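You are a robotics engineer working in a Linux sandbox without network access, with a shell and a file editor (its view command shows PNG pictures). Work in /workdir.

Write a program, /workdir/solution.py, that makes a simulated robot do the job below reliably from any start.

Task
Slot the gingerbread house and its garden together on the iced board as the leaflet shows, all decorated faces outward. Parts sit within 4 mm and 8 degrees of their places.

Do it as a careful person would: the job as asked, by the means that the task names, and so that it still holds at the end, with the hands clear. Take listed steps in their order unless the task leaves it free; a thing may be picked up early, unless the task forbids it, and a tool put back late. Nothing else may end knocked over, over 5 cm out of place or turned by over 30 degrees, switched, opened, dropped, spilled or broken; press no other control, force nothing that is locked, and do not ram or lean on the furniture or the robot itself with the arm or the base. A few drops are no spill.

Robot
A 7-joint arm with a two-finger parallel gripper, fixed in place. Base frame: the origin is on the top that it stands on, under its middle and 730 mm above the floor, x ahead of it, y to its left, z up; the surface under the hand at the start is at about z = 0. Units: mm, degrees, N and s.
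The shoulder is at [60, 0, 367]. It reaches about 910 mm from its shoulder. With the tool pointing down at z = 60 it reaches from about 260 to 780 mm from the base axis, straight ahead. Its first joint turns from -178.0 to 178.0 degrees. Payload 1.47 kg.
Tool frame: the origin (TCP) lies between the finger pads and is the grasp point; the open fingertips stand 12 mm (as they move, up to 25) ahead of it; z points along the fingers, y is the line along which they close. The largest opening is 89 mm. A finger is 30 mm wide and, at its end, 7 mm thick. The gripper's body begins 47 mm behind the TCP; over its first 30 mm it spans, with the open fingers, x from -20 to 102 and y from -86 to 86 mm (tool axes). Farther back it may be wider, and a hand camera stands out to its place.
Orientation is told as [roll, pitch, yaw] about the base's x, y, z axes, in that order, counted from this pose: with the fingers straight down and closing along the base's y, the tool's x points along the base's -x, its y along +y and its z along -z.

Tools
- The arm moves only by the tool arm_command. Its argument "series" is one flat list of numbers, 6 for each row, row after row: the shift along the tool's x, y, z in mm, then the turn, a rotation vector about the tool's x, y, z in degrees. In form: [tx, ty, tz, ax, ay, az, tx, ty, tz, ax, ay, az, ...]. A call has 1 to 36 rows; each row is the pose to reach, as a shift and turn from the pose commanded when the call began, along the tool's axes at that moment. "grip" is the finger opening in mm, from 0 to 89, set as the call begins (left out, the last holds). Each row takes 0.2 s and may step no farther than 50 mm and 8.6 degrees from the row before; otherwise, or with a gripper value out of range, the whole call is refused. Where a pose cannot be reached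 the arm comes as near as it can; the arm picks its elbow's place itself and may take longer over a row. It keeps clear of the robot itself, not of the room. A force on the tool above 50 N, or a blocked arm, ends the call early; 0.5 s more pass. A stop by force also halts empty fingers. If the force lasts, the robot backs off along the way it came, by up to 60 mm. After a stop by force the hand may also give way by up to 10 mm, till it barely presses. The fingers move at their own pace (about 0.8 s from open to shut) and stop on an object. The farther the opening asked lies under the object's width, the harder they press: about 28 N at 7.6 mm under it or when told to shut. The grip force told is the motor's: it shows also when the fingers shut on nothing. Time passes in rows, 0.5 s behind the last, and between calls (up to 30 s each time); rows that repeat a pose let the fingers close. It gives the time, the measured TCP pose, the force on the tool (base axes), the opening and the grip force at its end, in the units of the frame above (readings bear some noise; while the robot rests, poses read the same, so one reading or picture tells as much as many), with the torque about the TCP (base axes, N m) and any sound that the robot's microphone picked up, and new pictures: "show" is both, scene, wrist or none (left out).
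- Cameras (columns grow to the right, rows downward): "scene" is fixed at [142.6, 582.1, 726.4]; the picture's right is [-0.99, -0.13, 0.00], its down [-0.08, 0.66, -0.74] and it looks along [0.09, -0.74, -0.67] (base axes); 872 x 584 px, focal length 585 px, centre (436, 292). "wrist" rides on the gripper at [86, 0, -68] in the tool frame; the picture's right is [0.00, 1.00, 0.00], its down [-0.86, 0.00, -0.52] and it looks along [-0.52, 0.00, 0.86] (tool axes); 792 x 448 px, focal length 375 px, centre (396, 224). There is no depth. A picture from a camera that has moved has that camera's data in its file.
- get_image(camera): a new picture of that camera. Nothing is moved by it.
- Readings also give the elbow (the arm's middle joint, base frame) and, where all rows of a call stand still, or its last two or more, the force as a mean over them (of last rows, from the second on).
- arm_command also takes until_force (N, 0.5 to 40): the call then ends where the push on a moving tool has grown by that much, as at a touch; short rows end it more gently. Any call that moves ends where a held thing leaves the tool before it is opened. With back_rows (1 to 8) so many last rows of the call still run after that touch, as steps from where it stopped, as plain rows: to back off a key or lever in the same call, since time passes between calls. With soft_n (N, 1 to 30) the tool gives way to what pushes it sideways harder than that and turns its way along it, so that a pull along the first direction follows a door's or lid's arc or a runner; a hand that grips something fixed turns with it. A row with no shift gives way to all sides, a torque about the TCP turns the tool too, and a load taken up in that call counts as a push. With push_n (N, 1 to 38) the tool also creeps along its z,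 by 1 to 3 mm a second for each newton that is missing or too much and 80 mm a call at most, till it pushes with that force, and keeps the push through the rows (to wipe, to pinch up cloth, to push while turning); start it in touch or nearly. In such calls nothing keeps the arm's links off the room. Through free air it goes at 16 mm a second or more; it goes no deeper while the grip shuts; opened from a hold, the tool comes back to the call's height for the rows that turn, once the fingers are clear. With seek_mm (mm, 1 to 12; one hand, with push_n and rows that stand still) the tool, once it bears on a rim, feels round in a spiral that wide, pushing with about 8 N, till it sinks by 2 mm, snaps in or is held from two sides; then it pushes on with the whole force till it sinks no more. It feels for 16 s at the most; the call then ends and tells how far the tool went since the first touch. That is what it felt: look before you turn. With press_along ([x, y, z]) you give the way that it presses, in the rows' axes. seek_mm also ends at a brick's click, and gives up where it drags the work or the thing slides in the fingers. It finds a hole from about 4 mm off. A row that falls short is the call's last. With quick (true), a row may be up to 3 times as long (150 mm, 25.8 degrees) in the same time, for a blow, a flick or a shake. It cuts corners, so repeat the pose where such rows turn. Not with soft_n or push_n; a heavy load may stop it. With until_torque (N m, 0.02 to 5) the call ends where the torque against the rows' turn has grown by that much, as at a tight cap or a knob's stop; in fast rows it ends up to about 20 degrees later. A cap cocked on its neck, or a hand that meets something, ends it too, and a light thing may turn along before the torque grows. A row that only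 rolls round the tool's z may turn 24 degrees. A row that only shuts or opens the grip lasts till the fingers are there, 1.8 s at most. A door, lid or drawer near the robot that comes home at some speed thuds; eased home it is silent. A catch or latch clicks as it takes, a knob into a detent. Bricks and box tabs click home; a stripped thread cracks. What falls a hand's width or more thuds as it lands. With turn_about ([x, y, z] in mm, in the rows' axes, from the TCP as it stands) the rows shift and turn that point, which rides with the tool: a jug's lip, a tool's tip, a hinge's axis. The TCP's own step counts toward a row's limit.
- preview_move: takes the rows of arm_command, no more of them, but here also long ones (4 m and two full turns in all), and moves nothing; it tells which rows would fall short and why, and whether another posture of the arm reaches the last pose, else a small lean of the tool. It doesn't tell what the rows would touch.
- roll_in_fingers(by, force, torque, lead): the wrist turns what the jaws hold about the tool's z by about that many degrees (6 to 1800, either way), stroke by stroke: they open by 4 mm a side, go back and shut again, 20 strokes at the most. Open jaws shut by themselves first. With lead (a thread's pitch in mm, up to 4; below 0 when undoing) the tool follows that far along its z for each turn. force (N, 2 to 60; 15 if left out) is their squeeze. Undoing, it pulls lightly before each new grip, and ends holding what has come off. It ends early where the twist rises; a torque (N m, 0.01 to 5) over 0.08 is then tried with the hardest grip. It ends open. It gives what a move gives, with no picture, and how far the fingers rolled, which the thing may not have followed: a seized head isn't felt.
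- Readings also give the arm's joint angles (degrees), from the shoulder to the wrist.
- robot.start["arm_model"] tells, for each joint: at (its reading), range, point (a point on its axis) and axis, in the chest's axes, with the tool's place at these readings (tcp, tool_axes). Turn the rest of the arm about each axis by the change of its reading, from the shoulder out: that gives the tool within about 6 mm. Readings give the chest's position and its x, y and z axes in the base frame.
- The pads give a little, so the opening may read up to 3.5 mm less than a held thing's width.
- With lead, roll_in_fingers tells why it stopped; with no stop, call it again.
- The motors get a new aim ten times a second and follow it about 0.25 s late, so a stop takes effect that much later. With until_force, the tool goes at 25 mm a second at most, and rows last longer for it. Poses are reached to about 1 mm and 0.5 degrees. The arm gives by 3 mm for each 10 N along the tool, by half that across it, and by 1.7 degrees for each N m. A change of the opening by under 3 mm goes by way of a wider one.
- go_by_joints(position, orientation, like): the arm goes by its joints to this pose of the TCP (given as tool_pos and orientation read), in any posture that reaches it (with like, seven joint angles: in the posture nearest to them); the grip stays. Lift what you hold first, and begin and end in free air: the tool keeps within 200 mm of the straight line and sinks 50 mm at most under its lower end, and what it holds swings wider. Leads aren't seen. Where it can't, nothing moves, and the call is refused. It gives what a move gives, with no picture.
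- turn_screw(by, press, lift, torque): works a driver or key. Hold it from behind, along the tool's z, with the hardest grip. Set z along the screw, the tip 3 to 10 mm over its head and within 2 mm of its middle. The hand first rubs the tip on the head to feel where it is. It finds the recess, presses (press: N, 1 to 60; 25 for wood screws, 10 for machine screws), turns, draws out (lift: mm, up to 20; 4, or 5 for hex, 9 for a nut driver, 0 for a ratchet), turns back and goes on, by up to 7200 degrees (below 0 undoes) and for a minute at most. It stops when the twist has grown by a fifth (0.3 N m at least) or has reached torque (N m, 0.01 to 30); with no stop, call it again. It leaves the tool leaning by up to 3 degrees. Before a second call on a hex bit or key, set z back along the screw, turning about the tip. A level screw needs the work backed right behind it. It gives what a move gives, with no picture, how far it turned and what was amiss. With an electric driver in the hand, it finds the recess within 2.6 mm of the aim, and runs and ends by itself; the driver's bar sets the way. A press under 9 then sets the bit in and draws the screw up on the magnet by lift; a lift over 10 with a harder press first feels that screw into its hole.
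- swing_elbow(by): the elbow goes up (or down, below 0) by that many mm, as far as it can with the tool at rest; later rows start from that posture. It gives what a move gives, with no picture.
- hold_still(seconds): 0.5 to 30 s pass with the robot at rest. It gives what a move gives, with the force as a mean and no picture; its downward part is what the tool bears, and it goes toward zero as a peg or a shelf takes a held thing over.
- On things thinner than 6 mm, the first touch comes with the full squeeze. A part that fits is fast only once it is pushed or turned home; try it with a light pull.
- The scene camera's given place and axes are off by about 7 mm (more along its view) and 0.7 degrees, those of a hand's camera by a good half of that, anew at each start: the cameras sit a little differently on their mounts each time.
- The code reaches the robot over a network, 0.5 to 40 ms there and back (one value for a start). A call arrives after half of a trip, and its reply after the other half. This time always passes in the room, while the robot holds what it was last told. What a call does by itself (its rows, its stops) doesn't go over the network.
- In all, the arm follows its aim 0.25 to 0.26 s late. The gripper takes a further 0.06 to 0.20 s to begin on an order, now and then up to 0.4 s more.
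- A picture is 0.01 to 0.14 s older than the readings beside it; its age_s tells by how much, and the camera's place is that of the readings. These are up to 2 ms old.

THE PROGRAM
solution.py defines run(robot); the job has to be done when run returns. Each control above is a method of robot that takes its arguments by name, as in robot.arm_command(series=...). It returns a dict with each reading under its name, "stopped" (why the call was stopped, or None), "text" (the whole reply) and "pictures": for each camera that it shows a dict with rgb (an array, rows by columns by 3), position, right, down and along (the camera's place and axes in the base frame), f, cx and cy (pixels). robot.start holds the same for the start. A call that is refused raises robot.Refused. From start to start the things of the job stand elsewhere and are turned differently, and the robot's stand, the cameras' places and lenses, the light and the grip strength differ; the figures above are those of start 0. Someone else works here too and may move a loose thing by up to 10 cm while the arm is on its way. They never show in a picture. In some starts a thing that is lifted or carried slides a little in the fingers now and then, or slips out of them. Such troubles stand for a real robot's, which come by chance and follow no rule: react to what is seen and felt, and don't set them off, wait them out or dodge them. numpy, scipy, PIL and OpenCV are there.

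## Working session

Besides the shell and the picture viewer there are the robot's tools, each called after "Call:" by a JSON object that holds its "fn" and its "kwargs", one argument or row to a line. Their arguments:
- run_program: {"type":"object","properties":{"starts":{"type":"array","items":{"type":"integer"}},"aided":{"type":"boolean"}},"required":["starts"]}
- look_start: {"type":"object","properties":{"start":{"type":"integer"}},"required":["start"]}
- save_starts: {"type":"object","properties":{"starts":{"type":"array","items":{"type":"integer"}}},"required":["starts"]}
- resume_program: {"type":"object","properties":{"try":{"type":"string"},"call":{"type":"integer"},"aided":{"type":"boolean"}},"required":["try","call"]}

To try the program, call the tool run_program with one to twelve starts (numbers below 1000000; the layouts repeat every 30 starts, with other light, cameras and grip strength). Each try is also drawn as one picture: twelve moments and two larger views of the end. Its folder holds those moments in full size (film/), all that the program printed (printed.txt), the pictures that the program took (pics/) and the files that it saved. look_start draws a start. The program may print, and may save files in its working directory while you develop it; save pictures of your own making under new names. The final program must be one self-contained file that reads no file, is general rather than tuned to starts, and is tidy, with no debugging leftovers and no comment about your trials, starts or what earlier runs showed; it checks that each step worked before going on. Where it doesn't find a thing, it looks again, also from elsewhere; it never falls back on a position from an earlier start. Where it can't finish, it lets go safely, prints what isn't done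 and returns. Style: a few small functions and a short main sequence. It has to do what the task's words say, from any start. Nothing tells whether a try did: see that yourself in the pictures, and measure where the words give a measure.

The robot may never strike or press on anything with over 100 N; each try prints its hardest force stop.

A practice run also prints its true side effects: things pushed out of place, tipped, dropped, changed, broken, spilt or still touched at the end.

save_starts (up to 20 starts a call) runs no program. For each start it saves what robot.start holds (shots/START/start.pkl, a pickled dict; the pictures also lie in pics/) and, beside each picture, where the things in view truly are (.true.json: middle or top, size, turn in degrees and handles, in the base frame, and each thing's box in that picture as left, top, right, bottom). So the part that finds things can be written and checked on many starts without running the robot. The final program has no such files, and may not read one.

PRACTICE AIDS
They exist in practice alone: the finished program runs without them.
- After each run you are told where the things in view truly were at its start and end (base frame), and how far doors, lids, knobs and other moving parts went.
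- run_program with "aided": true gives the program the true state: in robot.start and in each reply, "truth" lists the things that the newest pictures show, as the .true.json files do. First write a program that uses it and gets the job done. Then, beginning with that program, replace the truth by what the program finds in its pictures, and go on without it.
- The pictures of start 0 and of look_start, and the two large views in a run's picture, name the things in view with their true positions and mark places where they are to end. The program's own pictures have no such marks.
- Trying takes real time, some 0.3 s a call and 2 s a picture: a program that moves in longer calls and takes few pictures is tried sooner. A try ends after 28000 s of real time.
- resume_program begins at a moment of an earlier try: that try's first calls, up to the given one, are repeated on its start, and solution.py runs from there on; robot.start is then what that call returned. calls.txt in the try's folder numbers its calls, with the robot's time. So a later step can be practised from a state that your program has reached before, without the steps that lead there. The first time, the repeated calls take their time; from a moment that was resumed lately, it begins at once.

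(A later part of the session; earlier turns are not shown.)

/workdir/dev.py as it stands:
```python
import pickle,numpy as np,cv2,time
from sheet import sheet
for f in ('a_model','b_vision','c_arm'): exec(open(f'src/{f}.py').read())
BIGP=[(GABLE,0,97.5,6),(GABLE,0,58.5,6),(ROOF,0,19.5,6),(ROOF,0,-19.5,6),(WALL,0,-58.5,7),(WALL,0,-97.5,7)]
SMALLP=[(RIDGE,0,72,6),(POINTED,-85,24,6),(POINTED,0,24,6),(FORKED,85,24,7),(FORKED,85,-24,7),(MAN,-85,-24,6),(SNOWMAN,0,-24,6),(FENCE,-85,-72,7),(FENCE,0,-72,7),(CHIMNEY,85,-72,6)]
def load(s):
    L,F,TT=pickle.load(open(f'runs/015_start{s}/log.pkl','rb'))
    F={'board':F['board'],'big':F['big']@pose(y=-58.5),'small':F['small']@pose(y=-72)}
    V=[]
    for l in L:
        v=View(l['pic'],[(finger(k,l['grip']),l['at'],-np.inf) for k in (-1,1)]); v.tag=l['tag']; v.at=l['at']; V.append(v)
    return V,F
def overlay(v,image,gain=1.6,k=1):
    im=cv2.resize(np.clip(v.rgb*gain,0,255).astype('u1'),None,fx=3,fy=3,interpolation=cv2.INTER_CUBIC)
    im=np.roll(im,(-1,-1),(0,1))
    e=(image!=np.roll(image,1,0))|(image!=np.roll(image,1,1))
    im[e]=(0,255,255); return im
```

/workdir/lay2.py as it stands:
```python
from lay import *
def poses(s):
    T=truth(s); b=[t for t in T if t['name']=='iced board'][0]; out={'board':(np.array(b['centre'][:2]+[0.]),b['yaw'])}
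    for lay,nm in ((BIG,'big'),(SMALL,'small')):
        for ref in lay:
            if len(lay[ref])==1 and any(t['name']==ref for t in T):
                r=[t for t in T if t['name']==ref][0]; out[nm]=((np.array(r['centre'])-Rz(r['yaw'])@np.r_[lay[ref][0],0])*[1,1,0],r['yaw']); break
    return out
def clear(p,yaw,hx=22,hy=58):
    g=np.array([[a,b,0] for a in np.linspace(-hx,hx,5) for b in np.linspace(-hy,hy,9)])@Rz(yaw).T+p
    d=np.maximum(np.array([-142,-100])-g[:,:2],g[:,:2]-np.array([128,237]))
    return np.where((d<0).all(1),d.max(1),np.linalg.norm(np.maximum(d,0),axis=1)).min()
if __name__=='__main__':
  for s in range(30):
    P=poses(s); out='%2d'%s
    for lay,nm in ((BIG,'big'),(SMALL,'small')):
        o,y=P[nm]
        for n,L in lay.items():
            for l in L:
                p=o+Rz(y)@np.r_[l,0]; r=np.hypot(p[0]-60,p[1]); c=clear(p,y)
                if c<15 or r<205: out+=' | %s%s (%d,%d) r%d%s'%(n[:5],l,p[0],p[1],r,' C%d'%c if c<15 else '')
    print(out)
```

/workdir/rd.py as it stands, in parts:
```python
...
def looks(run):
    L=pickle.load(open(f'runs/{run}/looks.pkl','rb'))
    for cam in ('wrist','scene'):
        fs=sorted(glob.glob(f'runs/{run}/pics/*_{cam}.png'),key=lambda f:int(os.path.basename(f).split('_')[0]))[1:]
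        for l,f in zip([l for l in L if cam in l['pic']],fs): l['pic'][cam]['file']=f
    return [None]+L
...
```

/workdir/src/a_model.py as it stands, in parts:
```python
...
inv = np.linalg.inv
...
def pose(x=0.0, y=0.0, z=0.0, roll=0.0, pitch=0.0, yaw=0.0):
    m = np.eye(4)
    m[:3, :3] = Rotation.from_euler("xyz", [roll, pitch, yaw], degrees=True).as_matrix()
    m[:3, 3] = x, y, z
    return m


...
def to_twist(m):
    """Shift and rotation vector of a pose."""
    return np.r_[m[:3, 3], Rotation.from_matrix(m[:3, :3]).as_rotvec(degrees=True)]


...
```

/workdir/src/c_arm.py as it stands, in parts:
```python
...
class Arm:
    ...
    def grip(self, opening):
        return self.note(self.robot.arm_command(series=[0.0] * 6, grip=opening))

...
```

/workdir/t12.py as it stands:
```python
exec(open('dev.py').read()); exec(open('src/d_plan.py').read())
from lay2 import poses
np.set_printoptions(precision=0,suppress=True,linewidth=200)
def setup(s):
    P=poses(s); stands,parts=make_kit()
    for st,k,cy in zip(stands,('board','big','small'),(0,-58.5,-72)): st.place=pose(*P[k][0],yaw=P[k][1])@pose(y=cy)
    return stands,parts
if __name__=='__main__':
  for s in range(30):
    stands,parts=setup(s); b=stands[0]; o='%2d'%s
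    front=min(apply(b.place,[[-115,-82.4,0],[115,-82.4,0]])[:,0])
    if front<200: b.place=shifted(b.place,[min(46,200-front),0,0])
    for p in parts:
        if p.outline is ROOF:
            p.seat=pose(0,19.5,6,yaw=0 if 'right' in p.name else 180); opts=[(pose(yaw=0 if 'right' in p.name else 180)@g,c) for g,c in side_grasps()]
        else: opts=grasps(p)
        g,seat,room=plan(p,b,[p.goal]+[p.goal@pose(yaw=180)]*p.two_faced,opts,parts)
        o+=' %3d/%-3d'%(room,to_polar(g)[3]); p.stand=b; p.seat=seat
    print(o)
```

Call:
{"fn": "run_program", "kwargs": {
  "starts": [0,4,6,17,19,20],
  "aided": true
}}

```text
start 0: the program ran to its end; ended at 485 s after 451 calls; force stops 0; side effects: ginger roof1 broken; picture: runs/020_start0/film.png
truly, at the start (base frame, mm): iced board middle [292.0, -118.0, 10.0], turned -94.0 degrees; ridge biscuit middle [357.0, -483.0, 36.0], turned -110.0 degrees; door gable middle [327.0, 212.0, 63.0], turned -86.0 degrees; window gable middle [366.0, 214.0, 63.0], turned -86.0 degrees; chimney biscuit middle [192.0, -513.0, 36.0], turned -110.0 degrees; gingerbread man middle [296.0, -371.0, 44.0], turned -110.0 degrees; snowman biscuit middle [267.0, -450.0, 45.0], turned -110.0 degrees; wall biscuit middle [171.0, 201.0, 43.0], turned -86.0 degrees; roof biscuit middle [249.0, 206.0, 56.0], turned -86.0 degrees; forked tree biscuit middle [237.0, -530.0, 47.0], turned -110.0 degrees; pointed tree biscuit middle [341.0, -387.0, 51.0], turned -110.0 degrees; fence biscuit middle [251.0, -354.0, 30.0], turned -110.0 degrees; wall biscuit middle [210.0, 204.0, 43.0], turned -86.0 degrees; roof biscuit middle [288.0, 209.0, 56.0], turned -86.0 degrees; forked tree biscuit middle [282.0, -547.0, 47.0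], turned -110.0 degrees; pointed tree biscuit middle [312.0, -467.0, 51.0], turned -110.0 degrees
truly, at the end (base frame, mm): iced board middle [292.0, -118.0, 10.0], turned -94.0 degrees; door gable middle [327.0, 211.0, 63.0], turned -86.0 degrees; window gable middle [365.0, 214.0, 63.0], turned -86.0 degrees; wall biscuit middle [171.0, 201.0, 43.0], turned -86.0 degrees; roof biscuit middle [2650.0, 7600.0, -60680.0], turned -87.0 degrees; fence biscuit middle [251.0, -354.0, 30.0], turned -110.0 degrees; wall biscuit middle [210.0, 204.0, 43.0], turned -86.0 degrees; roof biscuit middle [287.0, 207.0, 56.0], turned -86.0 degrees; fence biscuit middle [222.0, -434.0, 30.0], turned -110.0 degrees; large biscuit holder middle [268.0, 208.0, 9.0], turned -86.0 degrees; gingerbread house leaflet middle [580.0, -41.0, 133.0], turned -96.0 degrees
clock 484.6 last:  484.6 #11 n 200 shut 22.40

start 4: the program ran to its end; ended at 92 s after 57 calls; force stops 0; side effects: ginger roof2 broken; picture: runs/020_start4/film.png
truly, at the start (base frame, mm): iced board middle [248.0, 240.0, 10.0], turned -88.0 degrees; ridge biscuit middle [386.0, -117.0, 36.0], turned -104.0 degrees; door gable middle [328.0, 560.0, 63.0], turned -90.0 degrees; window gable middle [367.0, 560.0, 63.0], turned -90.0 degrees; chimney biscuit middle [225.0, -163.0, 36.0], turned -104.0 degrees; gingerbread man middle [314.0, -11.0, 44.0], turned -104.0 degrees; snowman biscuit middle [293.0, -93.0, 45.0], turned -104.0 degrees; wall biscuit middle [172.0, 560.0, 43.0], turned -90.0 degrees; roof biscuit middle [250.0, 560.0, 56.0], turned -90.0 degrees; forked tree biscuit middle [272.0, -175.0, 47.0], turned -104.0 degrees; pointed tree biscuit middle [361.0,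 -22.0, 51.0], turned -104.0 degrees; fence biscuit middle [268.0, 1.0, 30.0], turned -104.0 degrees; wall biscuit middle [211.0, 560.0, 43.0], turned -90.0 degrees; roof biscuit middle [289.0, 560.0, 56.0], turned -90.0 degrees; forked tree biscuit middle [318.0, -187.0, 47.0], turned -104.0 degrees; pointed tree biscuit middle [340.0, -105.0, 51.0], turned -104.0 degrees
truly, at the end (base frame, mm): iced board middle [248.0, 240.0, 10.0], turned -88.0 degrees; ridge biscuit middle [386.0, -117.0, 36.0], turned -104.0 degrees; door gable middle [366.0, 550.0, 63.0], turned -102.0 degrees; window gable middle [404.0, 540.0, 63.0], turned -102.0 degrees; chimney biscuit middle [225.0, -163.0, 36.0], turned -104.0 degrees; gingerbread man middle [314.0, -11.0, 44.0], turned -104.0 degrees; snowman biscuit middle [293.0, -93.0, 45.0], turned -104.0 degrees; wall biscuit middle [205.0, 584.0, 43.0], turned -102.0 degrees; roof biscuit middle [274.0, 569.0, 56.0], turned -102.0 degrees; forked tree biscuit middle [272.0, -175.0, 47.0], turned -104.0 degrees; pointed tree biscuit middle [361.0, -22.0, 51.0], turned -104.0 degrees; fence biscuit middle [268.0, 1.0, 30.0], turned -104.0 degrees; wall biscuit middle [243.0, 576.0, 43.0], turned -102.0 degrees; roof biscuit middle [3650.0, 7950.0, -60680.0], turned -90.0 degrees; forked tree biscuit middle [318.0, -187.0, 47.0], turned -104.0 degrees; pointed tree biscuit middle [340.0, -105.0, 51.0], turned -104.0 degrees
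clock 92.5 last:   92.5 #11 n 4 shut 22.50

start 6: the program ran to its end; ended at 88 s after 51 calls; force stops 0; side effects: ginger roof2 broken; picture: runs/020_start6/film.png
truly, at the start (base frame, mm): iced board middle [251.0, 251.0, 10.0], turned -88.0 degrees; ridge biscuit middle [393.0, -129.0, 36.0], turned -101.0 degrees; door gable middle [363.0, 533.0, 63.0], turned -93.0 degrees; window gable middle [402.0, 531.0, 63.0], turned -93.0 degrees; chimney biscuit middle [235.0, -184.0, 36.0], turned -101.0 degrees; gingerbread man middle [316.0, -27.0, 44.0], turned -101.0 degrees; snowman biscuit middle [299.0, -110.0, 45.0], turned -101.0 degrees; wall biscuit middle [207.0, 541.0, 43.0], turned -93.0 degrees; roof biscuit middle [285.0, 537.0, 56.0], turned -93.0 degrees; forked tree biscuit middle [282.0, -193.0, 47.0], turned -101.0 degrees; pointed tree biscuit middle [363.0, -36.0, 51.0], turned -101.0 degrees; fence biscuit middle [269.0, -17.0, 30.0], turned -101.0 degrees; wall biscuit middle [246.0, 539.0, 43.0], turned -93.0 degrees; roof biscuit middle [324.0, 535.0, 56.0], turned -93.0 degrees; forked tree biscuit middle [329.0, -203.0, 47.0], turned -101.0 degrees; pointed tree biscuit middle [346.0, -120.0, 51.0], turned -101.0 degrees
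truly, at the end (base frame, mm): iced board middle [251.0, 251.0, 10.0], turned -88.0 degrees; ridge biscuit middle [393.0, -129.0, 36.0], turned -101.0 degrees; door gable middle [404.0, 514.0, 63.0], turned -107.0 degrees; window gable middle [442.0, 503.0, 63.0], turned -107.0 degrees; chimney biscuit middle [235.0, -184.0, 36.0], turned -101.0 degrees; gingerbread man middle [316.0, -27.0, 44.0], turned -101.0 degrees; snowman biscuit middle [299.0, -110.0, 45.0], turned -101.0 degrees; wall biscuit middle [253.0, 561.0, 43.0], turned -107.0 degrees; roof biscuit middle [315.0, 542.0, 56.0], turned -107.0 degrees; forked tree biscuit middle [282.0, -193.0, 47.0], turned -101.0 degrees; pointed tree biscuit middle [363.0, -36.0, 51.0], turned -101.0 degrees; fence biscuit middle [269.0, -17.0, 30.0], turned -101.0 degrees; wall biscuit middle [285.0, 552.0, 43.0], turned -106.0 degrees; roof biscuit middle [3650.0, 7950.0, -60680.0], turned -92.0 degrees; forked tree biscuit middle [329.0, -203.0, 47.0], turned -101.0 degrees; pointed tree biscuit middle [346.0, -120.0, 51.0], turned -101.0 degrees
clock 88.0 last:   88.0 #11 n 1 shut 15.90

start 17: the program ran to its end; ended at 313 s after 279 calls; force stops 0; side effects: ginger roof2 broken; picture: runs/020_start17/film.png
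truly, at the start (base frame, mm): iced board middle [405.0, 73.0, 10.0], turned -139.0 degrees; ridge biscuit middle [287.0, -291.0, 36.0], turned -119.0 degrees; door gable middle [689.0, 231.0, 63.0], turned -135.0 degrees; window gable middle [717.0, 203.0, 63.0], turned -135.0 degrees; chimney biscuit middle [120.0, -295.0, 36.0], turned -119.0 degrees; gingerbread man middle [245.0, -170.0, 44.0], turned -119.0 degrees; snowman biscuit middle [203.0, -244.0, 45.0], turned -119.0 degrees; wall biscuit middle [579.0, 342.0, 43.0], turned -135.0 degrees; roof biscuit middle [634.0, 286.0, 56.0], turned -135.0 degrees; forked tree biscuit middle [162.0, -318.0, 47.0], turned -119.0 degrees; pointed tree biscuit middle [287.0, -194.0, 51.0], turned -119.0 degrees; fence biscuit middle [203.0, -146.0, 30.0], turned -119.0 degrees; wall biscuit middle [607.0, 314.0, 43.0], turned -135.0 degrees; roof biscuit middle [662.0, 259.0, 56.0], turned -135.0 degrees; forked tree biscuit middle [203.0, -342.0, 47.0], turned -119.0 degrees; pointed tree biscuit middle [245.0, -268.0, 51.0], turned -119.0 degrees
truly, at the end (base frame, mm): iced board middle [405.0, 73.0, 10.0], turned -139.0 degrees; door gable middle [689.0, 231.0, 63.0], turned -135.0 degrees; window gable middle [717.0, 203.0, 63.0], turned -135.0 degrees; chimney biscuit middle [120.0, -295.0, 36.0], turned -119.0 degrees; wall biscuit middle [579.0, 342.0, 43.0], turned -135.0 degrees; roof biscuit middle [634.0, 287.0, 56.0], turned -135.0 degrees; fence biscuit middle [203.0, -146.0, 30.0], turned -119.0 degrees; wall biscuit middle [607.0, 314.0, 43.0], turned -135.0 degrees; roof biscuit middle [8273.0, 3111.0, -60680.0], turned -135.0 degrees; fence biscuit middle [161.0, -221.0, 30.0], turned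 -119.0 degrees; large biscuit holder middle [648.0, 273.0, 9.0], turned -135.0 degrees; white pillar middle [732.0, 409.0, 60.0], turned -135.0 degrees; white pillar middle [692.0, 449.0, 60.0], turned -135.0 degrees; gingerbread house leaflet middle [705.0, -99.0, 133.0], turned -137.0 degrees
clock 312.7 last:  312.7 #11 n 114 shut 18.50

start 19: the program ran to its end; ended at 309 s after 257 calls; force stops 0; side effects: ginger roof1 broken; picture: runs/020_start19/film.png
truly, at the start (base frame, mm): iced board middle [312.0, 243.0, 10.0], turned -87.0 degrees; ridge biscuit middle [342.0, -93.0, 36.0], turned -94.0 degrees; door gable middle [289.0, 549.0, 63.0], turned -90.0 degrees; window gable middle [328.0, 549.0, 63.0], turned -90.0 degrees; chimney biscuit middle [192.0, -167.0, 36.0], turned -94.0 degrees; gingerbread man middle [252.0, -1.0, 44.0], turned -94.0 degrees; snowman biscuit middle [246.0, -86.0, 45.0], turned -94.0 degrees; wall biscuit middle [133.0, 548.0, 43.0], turned -90.0 degrees; roof biscuit middle [211.0, 549.0, 56.0], turned -90.0 degrees; forked tree biscuit middle [240.0, -171.0, 47.0], turned -94.0 degrees; pointed tree biscuit middle [300.0, -5.0, 51.0], turned -94.0 degrees; fence biscuit middle [204.0, 2.0, 30.0], turned -94.0 degrees; wall biscuit middle [172.0, 549.0, 43.0], turned -90.0 degrees; roof biscuit middle [250.0, 549.0, 56.0], turned -90.0 degrees; forked tree biscuit middle [288.0, -174.0, 47.0], turned -94.0 degrees; pointed tree biscuit middle [294.0, -89.0, 51.0], turned -94.0 degrees
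truly, at the end (base frame, mm): iced board middle [312.0, 243.0, 10.0], turned -87.0 degrees; ridge biscuit middle [342.0, -93.0, 36.0], turned -94.0 degrees; door gable middle [331.0, 542.0, 63.0], turned -106.0 degrees; window gable middle [369.0, 531.0, 63.0], turned -106.0 degrees; chimney biscuit middle [192.0, -167.0, 36.0], turned -94.0 degrees; gingerbread man middle [252.0, -1.0, 44.0], turned -94.0 degrees; snowman biscuit middle [246.0, -86.0, 45.0], turned -94.0 degrees; wall biscuit middle [127.0, 611.0, 13.0], turned -111.0 degrees; roof biscuit middle [2650.0, 7950.0, -60680.0], turned -90.0 degrees; forked tree biscuit middle [240.0, -171.0, 47.0], turned -94.0 degrees; pointed tree biscuit middle [300.0, -5.0, 51.0], turned -94.0 degrees; fence biscuit middle [204.0, 2.0, 30.0], turned -94.0 degrees; wall biscuit middle [173.0, 589.0, 27.0], turned -104.0 degrees; roof biscuit middle [293.0, 553.0, 56.0], turned -106.0 degrees; forked tree biscuit middle [288.0, -174.0, 47.0], turned -94.0 degrees; pointed tree biscuit middle [294.0, -89.0, 51.0], turned -94.0 degrees
clock 308.9 last:  308.9 #11 n 101 shut 22.70

start 20: the program ran to its end; ended at 92 s after 56 calls; force stops 0; side effects: ginger roof1 broken; ginger roof2 broken; picture: runs/020_start20/film.png
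truly, at the start (base frame, mm): iced board middle [253.0, 230.0, 10.0], turned -84.0 degrees; ridge biscuit middle [359.0, -170.0, 36.0], turned -120.0 degrees; door gable middle [262.0, 520.0, 63.0], turned -90.0 degrees; window gable middle [301.0, 520.0, 63.0], turned -90.0 degrees; chimney biscuit middle [192.0, -172.0, 36.0], turned -120.0 degrees; gingerbread man middle [318.0, -49.0, 44.0], turned -120.0 degrees; snowman biscuit middle [276.0, -122.0, 45.0], turned -120.0 degrees; wall biscuit middle [106.0, 520.0, 43.0], turned -90.0 degrees; roof biscuit middle [184.0, 520.0, 56.0], turned -90.0 degrees; forked tree biscuit middle [233.0, -196.0, 47.0], turned -120.0 degrees; pointed tree biscuit middle [360.0, -73.0, 51.0], turned -120.0 degrees; fence biscuit middle [277.0, -25.0, 30.0], turned -120.0 degrees; wall biscuit middle [145.0, 520.0, 43.0], turned -90.0 degrees; roof biscuit middle [223.0, 520.0, 56.0], turned -90.0 degrees; forked tree biscuit middle [275.0, -220.0, 47.0], turned -120.0 degrees; pointed tree biscuit middle [317.0, -146.0, 51.0], turned -120.0 degrees
truly, at the end (base frame, mm): iced board middle [253.0, 230.0, 10.0], turned -84.0 degrees; ridge biscuit middle [359.0, -170.0, 36.0], turned -120.0 degrees; door gable middle [266.0, 520.0, 63.0], turned -90.0 degrees; window gable middle [301.0, 520.0, 63.0], turned -90.0 degrees; chimney biscuit middle [192.0, -172.0, 36.0], turned -120.0 degrees; wall biscuit middle [106.0, 520.0, 43.0], turned -90.0 degrees; roof biscuit middle [2650.0, 7950.0, -60680.0], turned -90.0 degrees; forked tree biscuit middle [233.0, -196.0, 47.0], turned -120.0 degrees; pointed tree biscuit middle [360.0, -73.0, 51.0], turned -120.0 degrees; wall biscuit middle [145.0, 520.0, 43.0], turned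 -90.0 degrees; roof biscuit middle [3650.0, 7950.0, -60680.0], turned -90.0 degrees; fence biscuit middle [234.0, -98.0, 30.0], turned -120.0 degrees; large biscuit holder middle [204.0, 520.0, 9.0], turned -90.0 degrees; white pillar middle [172.0, 707.0, 60.0], turned -90.0 degrees; white pillar middle [228.0, 707.0, 60.0], turned -90.0 degrees; pillar holder middle [200.0, 737.0, 25.0], turned -90.0 degrees
clock 92.4 last:   92.4 #11 n 2 shut 21.80
```

```bash
cd /workdir && python3 -c "
import pickle,numpy as np
for s in (0,4,6,17,19,20):
    D=pickle.load(open(f'runs/020_start{s}/grip.pkl','rb'))
    for n in ('right roof','left roof'):
        E=[d for d in D if d['name']==n]
        if E: print(s,E[0]['shut'],n,len(E),'plateaus',sum(d['f']>.8*d['shut'] for d in E),' '.join('%d:%.1f:%.0f%s'%(d['k'],d['ask'],d['f'],'X'*d['crash']) for d in E if d['f']>.8*d['shut'] or d['crash'])[:400],'| med',np.median([d['f'] for d in E]))
"; cat runs/020_start6/log.txt runs/020_start20/log.txt | cut -c1-150; grep -n -i "grip\|crash" runs/020_start6/calls.txt | tail -3
```

```text
0 22.4 right roof 100 plateaus 77 0:4.6:22 1:4.5:23 2:4.4:22 3:4.0:21 4:3.9:22 5:3.8:22 7:4.3:21 9:4.5:21 10:4.5:21 11:4.0:21 12:4.0:22 13:4.3:22 14:3.8:22 15:3.9:21 16:4.5:22 17:4.0:22 18:3.7:22 19:3.8:21 20:4.0:22 21:3.9:22 22:4.2:22 25:3.7:22 26:4.4:22 27:4.4:21 28:4.0:22 29:3.8:22 30:4.7:22 31:4.4:21 32:3.8:22 37:4.3:21 38:4.0:22 43:4.6:22 44:4.1:22 45:4.0:21 46:4.1:22 47:4.0:22 48:4.3:22 49:4.2:22 52:4.5:22 53:4.6:22 55:3.7:2 | med 21.6
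0 22.4 left roof 100 plateaus 1 0:4.3:22 | med 0.1
4 22.5 right roof 4 plateaus 0 3:4.4:0X | med 10.75
6 15.9 right roof 1 plateaus 0 0:4.4:0X | med 0.0
17 18.5 right roof 14 plateaus 1 13:4.6:17X | med 9.75
17 18.5 left roof 100 plateaus 36 11:4.4:18 12:4.6:18 13:4.3:18 14:4.0:18 17:4.5:18 23:4.5:18 28:3.7:18 29:4.5:18 31:4.5:17 32:4.0:18 36:4.7:18 37:4.6:18 39:4.5:17 42:4.5:17 46:4.6:17 52:4.6:18 54:4.5:18 56:4.4:18 57:4.0:18 58:4.2:18 60:4.6:18 66:3.6:19 67:4.3:18 68:4.1:19 69:4.3:17 70:4.2:18 72:4.7:18 74:4.4:18 83:4.6:18 86:4.7:18 87:4.1:17 88:4.6:18 93:3.6:19 94:4.1:18 95:4.1:18 99:4.4:18 | med 10.2
19 22.7 right roof 100 plateaus 64 1:4.6:21 2:4.3:22 3:3.8:22 4:4.1:22 5:4.6:22 6:4.1:22 7:4.4:22 10:4.5:22 11:4.1:22 12:4.4:22 13:3.9:22 15:4.3:21 19:4.3:21 20:4.0:22 21:3.9:21 22:4.4:22 23:4.0:22 24:4.4:22 25:4.4:22 26:4.6:22 27:4.5:22 29:4.5:21 31:4.7:22 32:4.4:22 36:3.6:22 37:4.2:22 38:4.0:22 39:4.4:22 40:4.6:22 43:4.6:22 44:4.1:21 45:4.6:22 46:4.4:22 49:4.4:22 50:4.1:22 52:4.6:22 53:4.2:21 54:4.0:22 56:4.7:22 57:4.4:22 58:4.3: | med 21.6
19 22.7 left roof 1 plateaus 1 0:4.3:20X | med 20.2
20 21.8 right roof 1 plateaus 1 0:4.4:22X | med 21.7
20 21.8 left roof 1 plateaus 1 0:3.6:26X | med 25.7
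   1.8 #0 shut 15.90
  58.8 #9 survey [1.75 0.16 0.40 -0.15 -0.73 -0.12] [0.95 0.90 0.89]
  65.7 #10   sight large rack 0.93 [0.33 0.18 -0.00]
  75.2 #10   HEARD heard: crash
  82.3 #11   sight large rack 0.06 [2.25 0.27 -0.78]
  88.0 #11 n 1 shut 15.90
   1.6 #0 shut 21.80
  57.5 #9 survey [1.78 -3.06 -1.52 0.64 -0.10 0.17] [0.91 0.87 0.89]
  64.3 #10   sight large rack 0.92 [0.19 0.32 -0.15]
  73.6 #10   HEARD heard: crash
  80.5 #11   sight large rack 0.72 [0.08 -0.06 0.01]
  89.8 #11   HEARD heard: crash
  92.4 #11 n 2 shut 21.80
```

```bash
cd /workdir && cat > t15.py <<'E'
exec(open('t12.py').read().split("if __name__")[0])
import glob
for r in sorted(glob.glob('runs/019*')+glob.glob('runs/020*')):
    s=int(r.split('start')[1]); L=pickle.load(open(r+'/looks.pkl','rb')); b=setup(s)[0][0]; seen={}
    for l in L:
        for t in l['truth'] or []:
            if 'biscuit' not in t['name'] and 'gable' not in t['name'] and 'man' not in t['name']: seen[t['name'],tuple(np.round(np.array(t['centre'])/20))]=t
    print(s,[(t['name'][-7:],to_twist(inv(b.place)@pose(*t['centre'],yaw=t['yaw']))[[0,1,5]].round().tolist()) for t in seen.values() if 'leaflet' in t['name'] or 'holder' in t['name']])
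print({t['name']:t['size'] for t in seen.values()})
E
python3 t15.py; python3 - <<'E'
import cv2,numpy as np
ims=[cv2.resize(cv2.convertScaleAbs(cv2.imread(f'/workdir/shots/{s}/pics/000_scene.png'),alpha=1.3),(524,350),interpolation=cv2.INTER_AREA) for s in (5,7,8,10,18,21,25,3,11)]
cv2.imwrite('/workdir/v/b1.png',np.vstack([np.hstack(ims[i:i+3]) for i in (0,3,6)]))
E
```

```text
14 []
17 []
19 []
0 []
17 []
19 []
20 []
4 []
6 []
{'iced board': [330.0, 235.0, 19.0]}
```

View /workdir/v/b1.png

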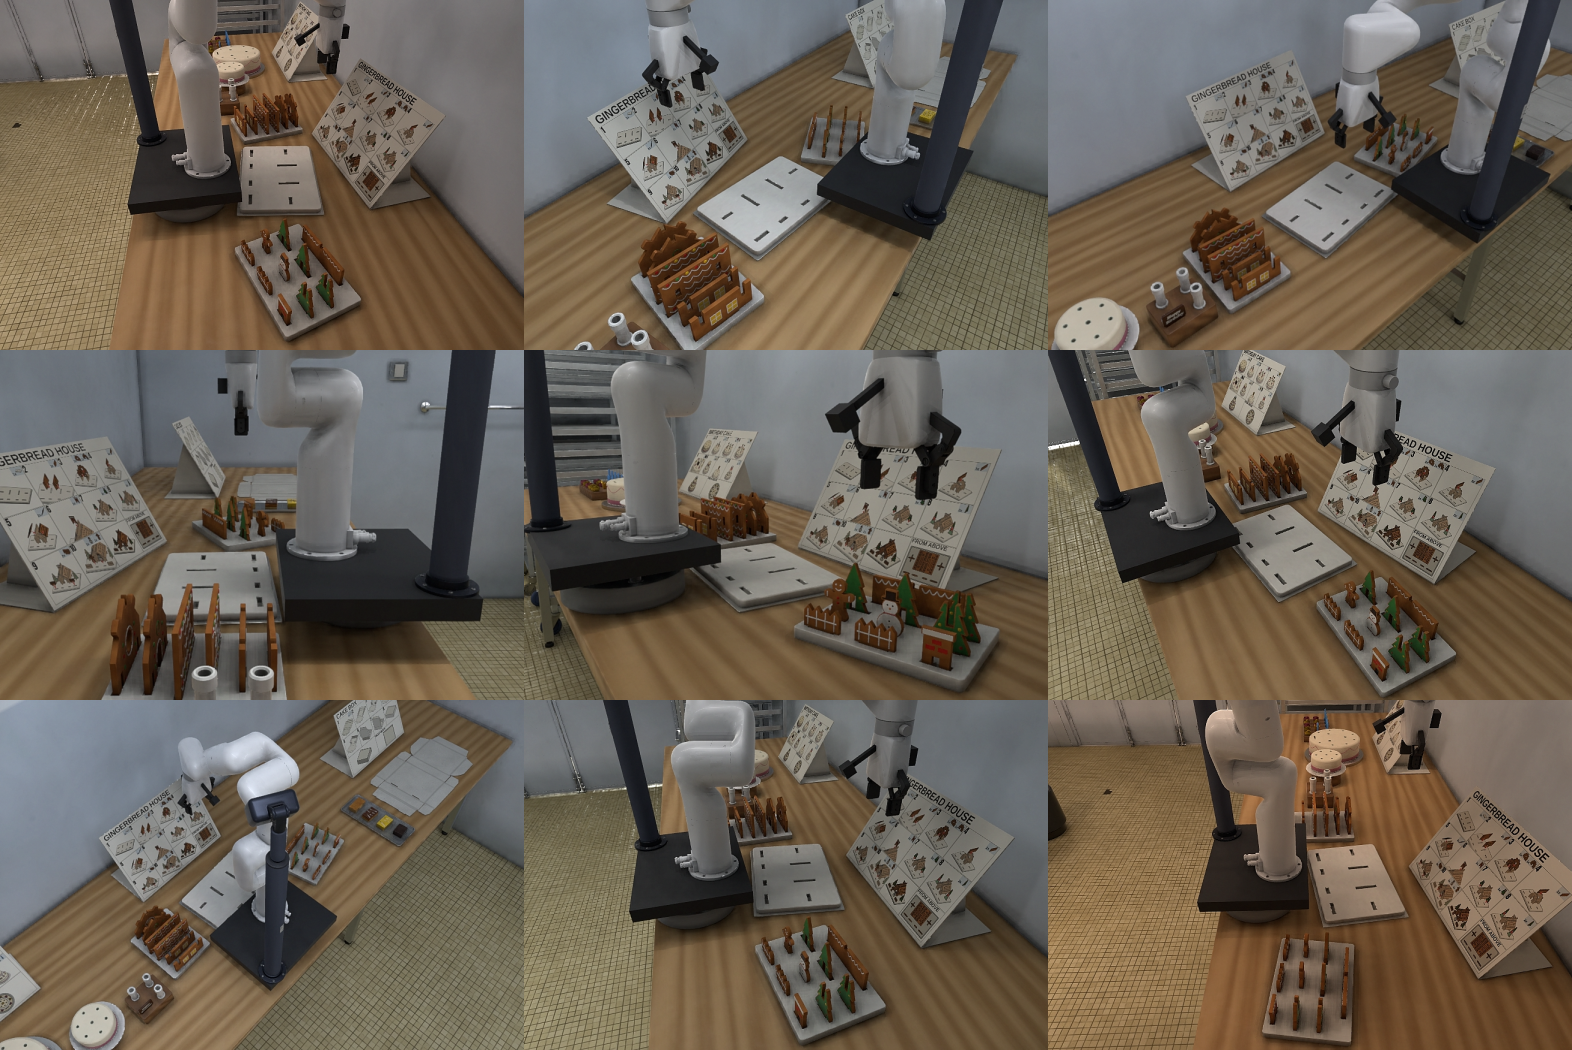

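```bash
cd /workdir; ls; ls src; wc -l src/*; cat mk.sh; cat src/a_model.py
```

```text
dev.py
g1.py
g2.py
g3.py
g4.py
g5.py
head0.py
head1.py
kin.py
lay.py
lay2.py
lib0.py
mk.sh
pics
rd.py
runs
sheet.py
shots
solution.py
src
start0
t1.py
t10.py
t11.py
t12.py
t13.py
t14.py
t15.py
t2.py
t3.py
t4.py
t5.py
t6.py
t7.py
t8.py
t9.py
v
a_model.py
b_vision.py
c_arm.py
collect.py
d_plan.py
e_task.py
x_cap.py
x_grip.py
z_dev.py
  164 src/a_model.py
  200 src/b_vision.py
  114 src/c_arm.py
   32 src/collect.py
   55 src/d_plan.py
  153 src/e_task.py
   50 src/x_cap.py
   23 src/x_grip.py
   36 src/z_dev.py
  827 total
cat src/a_model.py src/b_vision.py src/c_arm.py src/d_plan.py src/e_task.py src/z_dev.py $@ > solution.py; python3 -c "import solution"
"""Slots the gingerbread house and its garden together on the iced board.

Lengths are in mm and angles in degrees. A pose is a 4 x 4 matrix.
"""
from dataclasses import dataclass

import cv2
import numpy as np
from scipy.optimize import least_squares
from scipy.spatial.transform import Rotation

inv = np.linalg.inv
norm = np.linalg.norm


# ---------------------------------------------------------------- geometry

def pose(x=0.0, y=0.0, z=0.0, roll=0.0, pitch=0.0, yaw=0.0):
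    m = np.eye(4)
    m[:3, :3] = Rotation.from_euler("xyz", [roll, pitch, yaw], degrees=True).as_matrix()
    m[:3, 3] = x, y, z
    return m


def apply(m, points):
    return np.asarray(points, float) @ m[:3, :3].T + m[:3, 3]


def to_twist(m):
    """Shift and rotation vector of a pose."""
    return np.r_[m[:3, 3], Rotation.from_matrix(m[:3, :3]).as_rotvec(degrees=True)]


def from_twist(twist):
    m = np.eye(4)
    m[:3, :3] = Rotation.from_rotvec(twist[3:], degrees=True).as_matrix()
    m[:3, 3] = twist[:3]
    return m


def shifted(m, shift):
    """The pose moved along the base axes."""
    return pose(*shift) @ m


def heading(vector):
    return np.degrees(np.arctan2(vector[1], vector[0]))


# ---------------------------------------------------------------- the kit

GREY, WOOD, BISCUIT, UNKNOWN = range(4)
THICKNESS = 8.0


def mirrored(*half):
    return np.array(list(half) + [(-x, z) for x, z in reversed(half)], float)


def tab(half_width):
    return (half_width - 1.5, 0), (half_width, 1.5), (half_width, 11)


def notches(depth):
    return (39, 0), (40.5, 1.5), (40.5, depth), (49.5, depth), (49.5, 1.5), (51, 0)


# A biscuit's frame: x across it, z up from its lowest point, the decorated face toward -y.
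WALL = mirrored(*tab(30), (65, 11), (65, 71), (51, 71), (49.5, 69.5), (49.5, 41), (40.5, 41),
                (40.5, 69.5), (39, 71))
GABLE = mirrored(*notches(30), (65, 0), (65, 55), (43, 77), (50, 84.5), (50, 88), (38.5, 99.5),
                 (35, 99.5), (28, 92), (6, 114), (4.5, 112.5), (4.5, 102))
RIDGE = mirrored(*notches(12), (75, 0), (75, 60), (6, 60), (4.5, 58.5), (4.5, 52))
ROOF = mirrored((75, 0), (75, 100))
CHIMNEY = mirrored((4.5, 24), (4.5, 12.5), (17, 0), (18, 0), (18, 51), (21, 51), (21, 60))
FORKED = mirrored(*tab(15), (28, 11), (28, 15), (16, 39.5), (22.5, 39.5), (22.5, 41), (12, 64),
                  (17, 64), (17, 66), (11.5, 78), (9, 79), (6, 79), (4.5, 77.5), (4.5, 45.5))
POINTED = mirrored((4.5, 36), (4.5, 1.5), (6, 0), (28, 0), (28, 4), (16, 28.5), (22.5, 28.5),
                   (22.5, 30), (12, 53), (16.5, 53), (16.5, 55), (2, 90))
FENCE = mirrored(*tab(20), (30, 11), (30, 37), (23, 46), (15.3, 37), (7.6, 46), (0.1, 37))
MAN = mirrored(*tab(12), (15, 12), (16.5, 17), (15, 23), (12, 27), (12, 31), (10, 31), (10, 42),
               (20, 44), (25, 47), (25.5, 51), (23, 55), (17, 56.5), (7, 56), (10, 59),
               (11.5, 65), (10, 71), (6, 75), (2, 76))
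SNOWMAN = mirrored(*tab(12), (14, 11), (18, 17), (20, 24), (18, 33), (14, 39), (9, 43), (12, 48),
                   (13, 54), (11, 60), (10, 62), (14.5, 62), (14.5, 66), (9.5, 66), (9.5, 78))


class Solid:
    """An outline in the x-z plane, thickened along y, with points sampled along its edges."""

    def __init__(self, kind, outline, thickness=THICKNESS, place=np.eye(4)):
        self.kind = kind
        faces = [np.insert(outline, 1, side * thickness / 2, axis=1) for side in (-1, 1)]
        self.faces = apply(place, faces)
        starts = np.vstack([*self.faces, self.faces[0]])
        spans = np.vstack([*np.roll(self.faces, -1, axis=1), self.faces[1]]) - starts
        counts = (norm(spans, axis=1) / 2.5).astype(int)
        shares = np.concatenate([(np.arange(n) + 0.5) / n for n in counts if n])
        spans = np.repeat(spans, counts, axis=0)
        self.points = np.repeat(starts, counts, axis=0) + spans * shares[:, None]
        self.tangents = spans / norm(spans, axis=1, keepdims=True)


def slab(half_x, half_y, bottom, top, radius):
    """A flat grey block with rounded corners."""
    turns = np.radians([quarter + a for quarter in (0, 90, 180, 270) for a in (0, 30, 60, 90)])
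    centres = np.repeat([(1, 1), (-1, 1), (-1, -1), (1, -1)], 4, axis=0) * [half_x - radius, half_y - radius]
    outline = centres + radius * np.c_[np.cos(turns), np.sin(turns)]
    return Solid(GREY, outline, top - bottom, pose(z=(top + bottom) / 2, roll=90))


@dataclass(eq=False)
class Stand:
    """The board or a rack. Slots are (x, y, yaw, length) in its frame."""
    name: str
    slabs: list
    top: float
    slots: tuple = ()
    place: np.ndarray = None


@dataclass(eq=False)
class Part:
    name: str
    outline: np.ndarray
    stand: Stand        # what it stands on, None while it is held
    seat: np.ndarray    # its pose on that stand
    goal: np.ndarray    # its pose on the board
    depth: float        # how far the fingertips reach down over it
    travel: float       # how far it slides from the first touch to its place
    two_faced: bool = False

    def __post_init__(self):
        self.solid = Solid(BISCUIT, self.outline)
        self.height = self.outline[:, 1].max()


def make_kit():
    """The stands, and the parts in the leaflet's order."""
    slots = [(side * x, y, yaw, length) for side in (-1, 1) for x, y, yaw, length in
             ((45, 30, 90, 61), (122, 30, 0, 31), (115, -82.4, 0, 41), (42, -82.4, 0, 25))]
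    board = Stand("board", [slab(165, 117.5, 0, 3.2, 3), slab(157.6, 110.2, 3, 17.7, 10)], 19, slots)
    large = Stand("large rack", [slab(87.3, 112.3, 0, 17.9, 6)], 18)
    small = Stand("small rack", [slab(124.2, 89.9, 0, 17.9, 6)], 18)
    roof = pose(80, 0, 64.7, roll=-45, yaw=90)
    parts = [
        Part("left wall", WALL, large, pose(0, -97.5, 7), pose(-45, 30, 8, yaw=-90), 18, 11),
        Part("right wall", WALL, large, pose(0, -58.5, 7), pose(45, 30, 8, yaw=90), 18, 11),
        Part("window gable", GABLE, large, pose(0, 97.5, 6), pose(0, 75, 19, yaw=180), 32, 60),
        Part("door gable", GABLE, large, pose(0, 58.5, 6), pose(0, -15, 19), 32, 60),
        Part("ridge", RIDGE, small, pose(0, 72, 6), pose(0, 30, 109, yaw=90), 20, 24, True),
        Part("right roof", ROOF, large, pose(0, 19.5, 6), pose(y=30) @ roof, 20, 13),
        Part("left roof", ROOF, large, pose(0, -19.5, 6), pose(y=30, yaw=180) @ roof, 20, 13),
        Part("chimney", CHIMNEY, small, pose(85, -72, 6), pose(0, 30, 137), 16, 32, True),
        Part("left forked tree", FORKED, small, pose(85, 24, 7), pose(-122, 30, 8), 25, 11, True),
        Part("right forked tree", FORKED, small, pose(85, -24, 7), pose(122, 30, 8), 25, 11, True),
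        Part("left pointed tree", POINTED, small, pose(-85, 24, 6), pose(-122, 30, 19, yaw=90), 20, 68, True),
        Part("right pointed tree", POINTED, small, pose(0, 24, 6), pose(122, 30, 19, yaw=90), 20, 68, True),
        Part("left fence", FENCE, small, pose(-85, -72, 7), pose(-115, -82.4, 8), 16, 11, True),
        Part("right fence", FENCE, small, pose(0, -72, 7), pose(115, -82.4, 8), 16, 11, True),
        Part("gingerbread man", MAN, small, pose(-85, -24, 6), pose(-42, -82.4, 8), 22, 11),
        Part("snowman", SNOWMAN, small, pose(0, -24, 6), pose(42, -82.4, 8), 22, 11),
    ]
    return [board, large, small], parts
```

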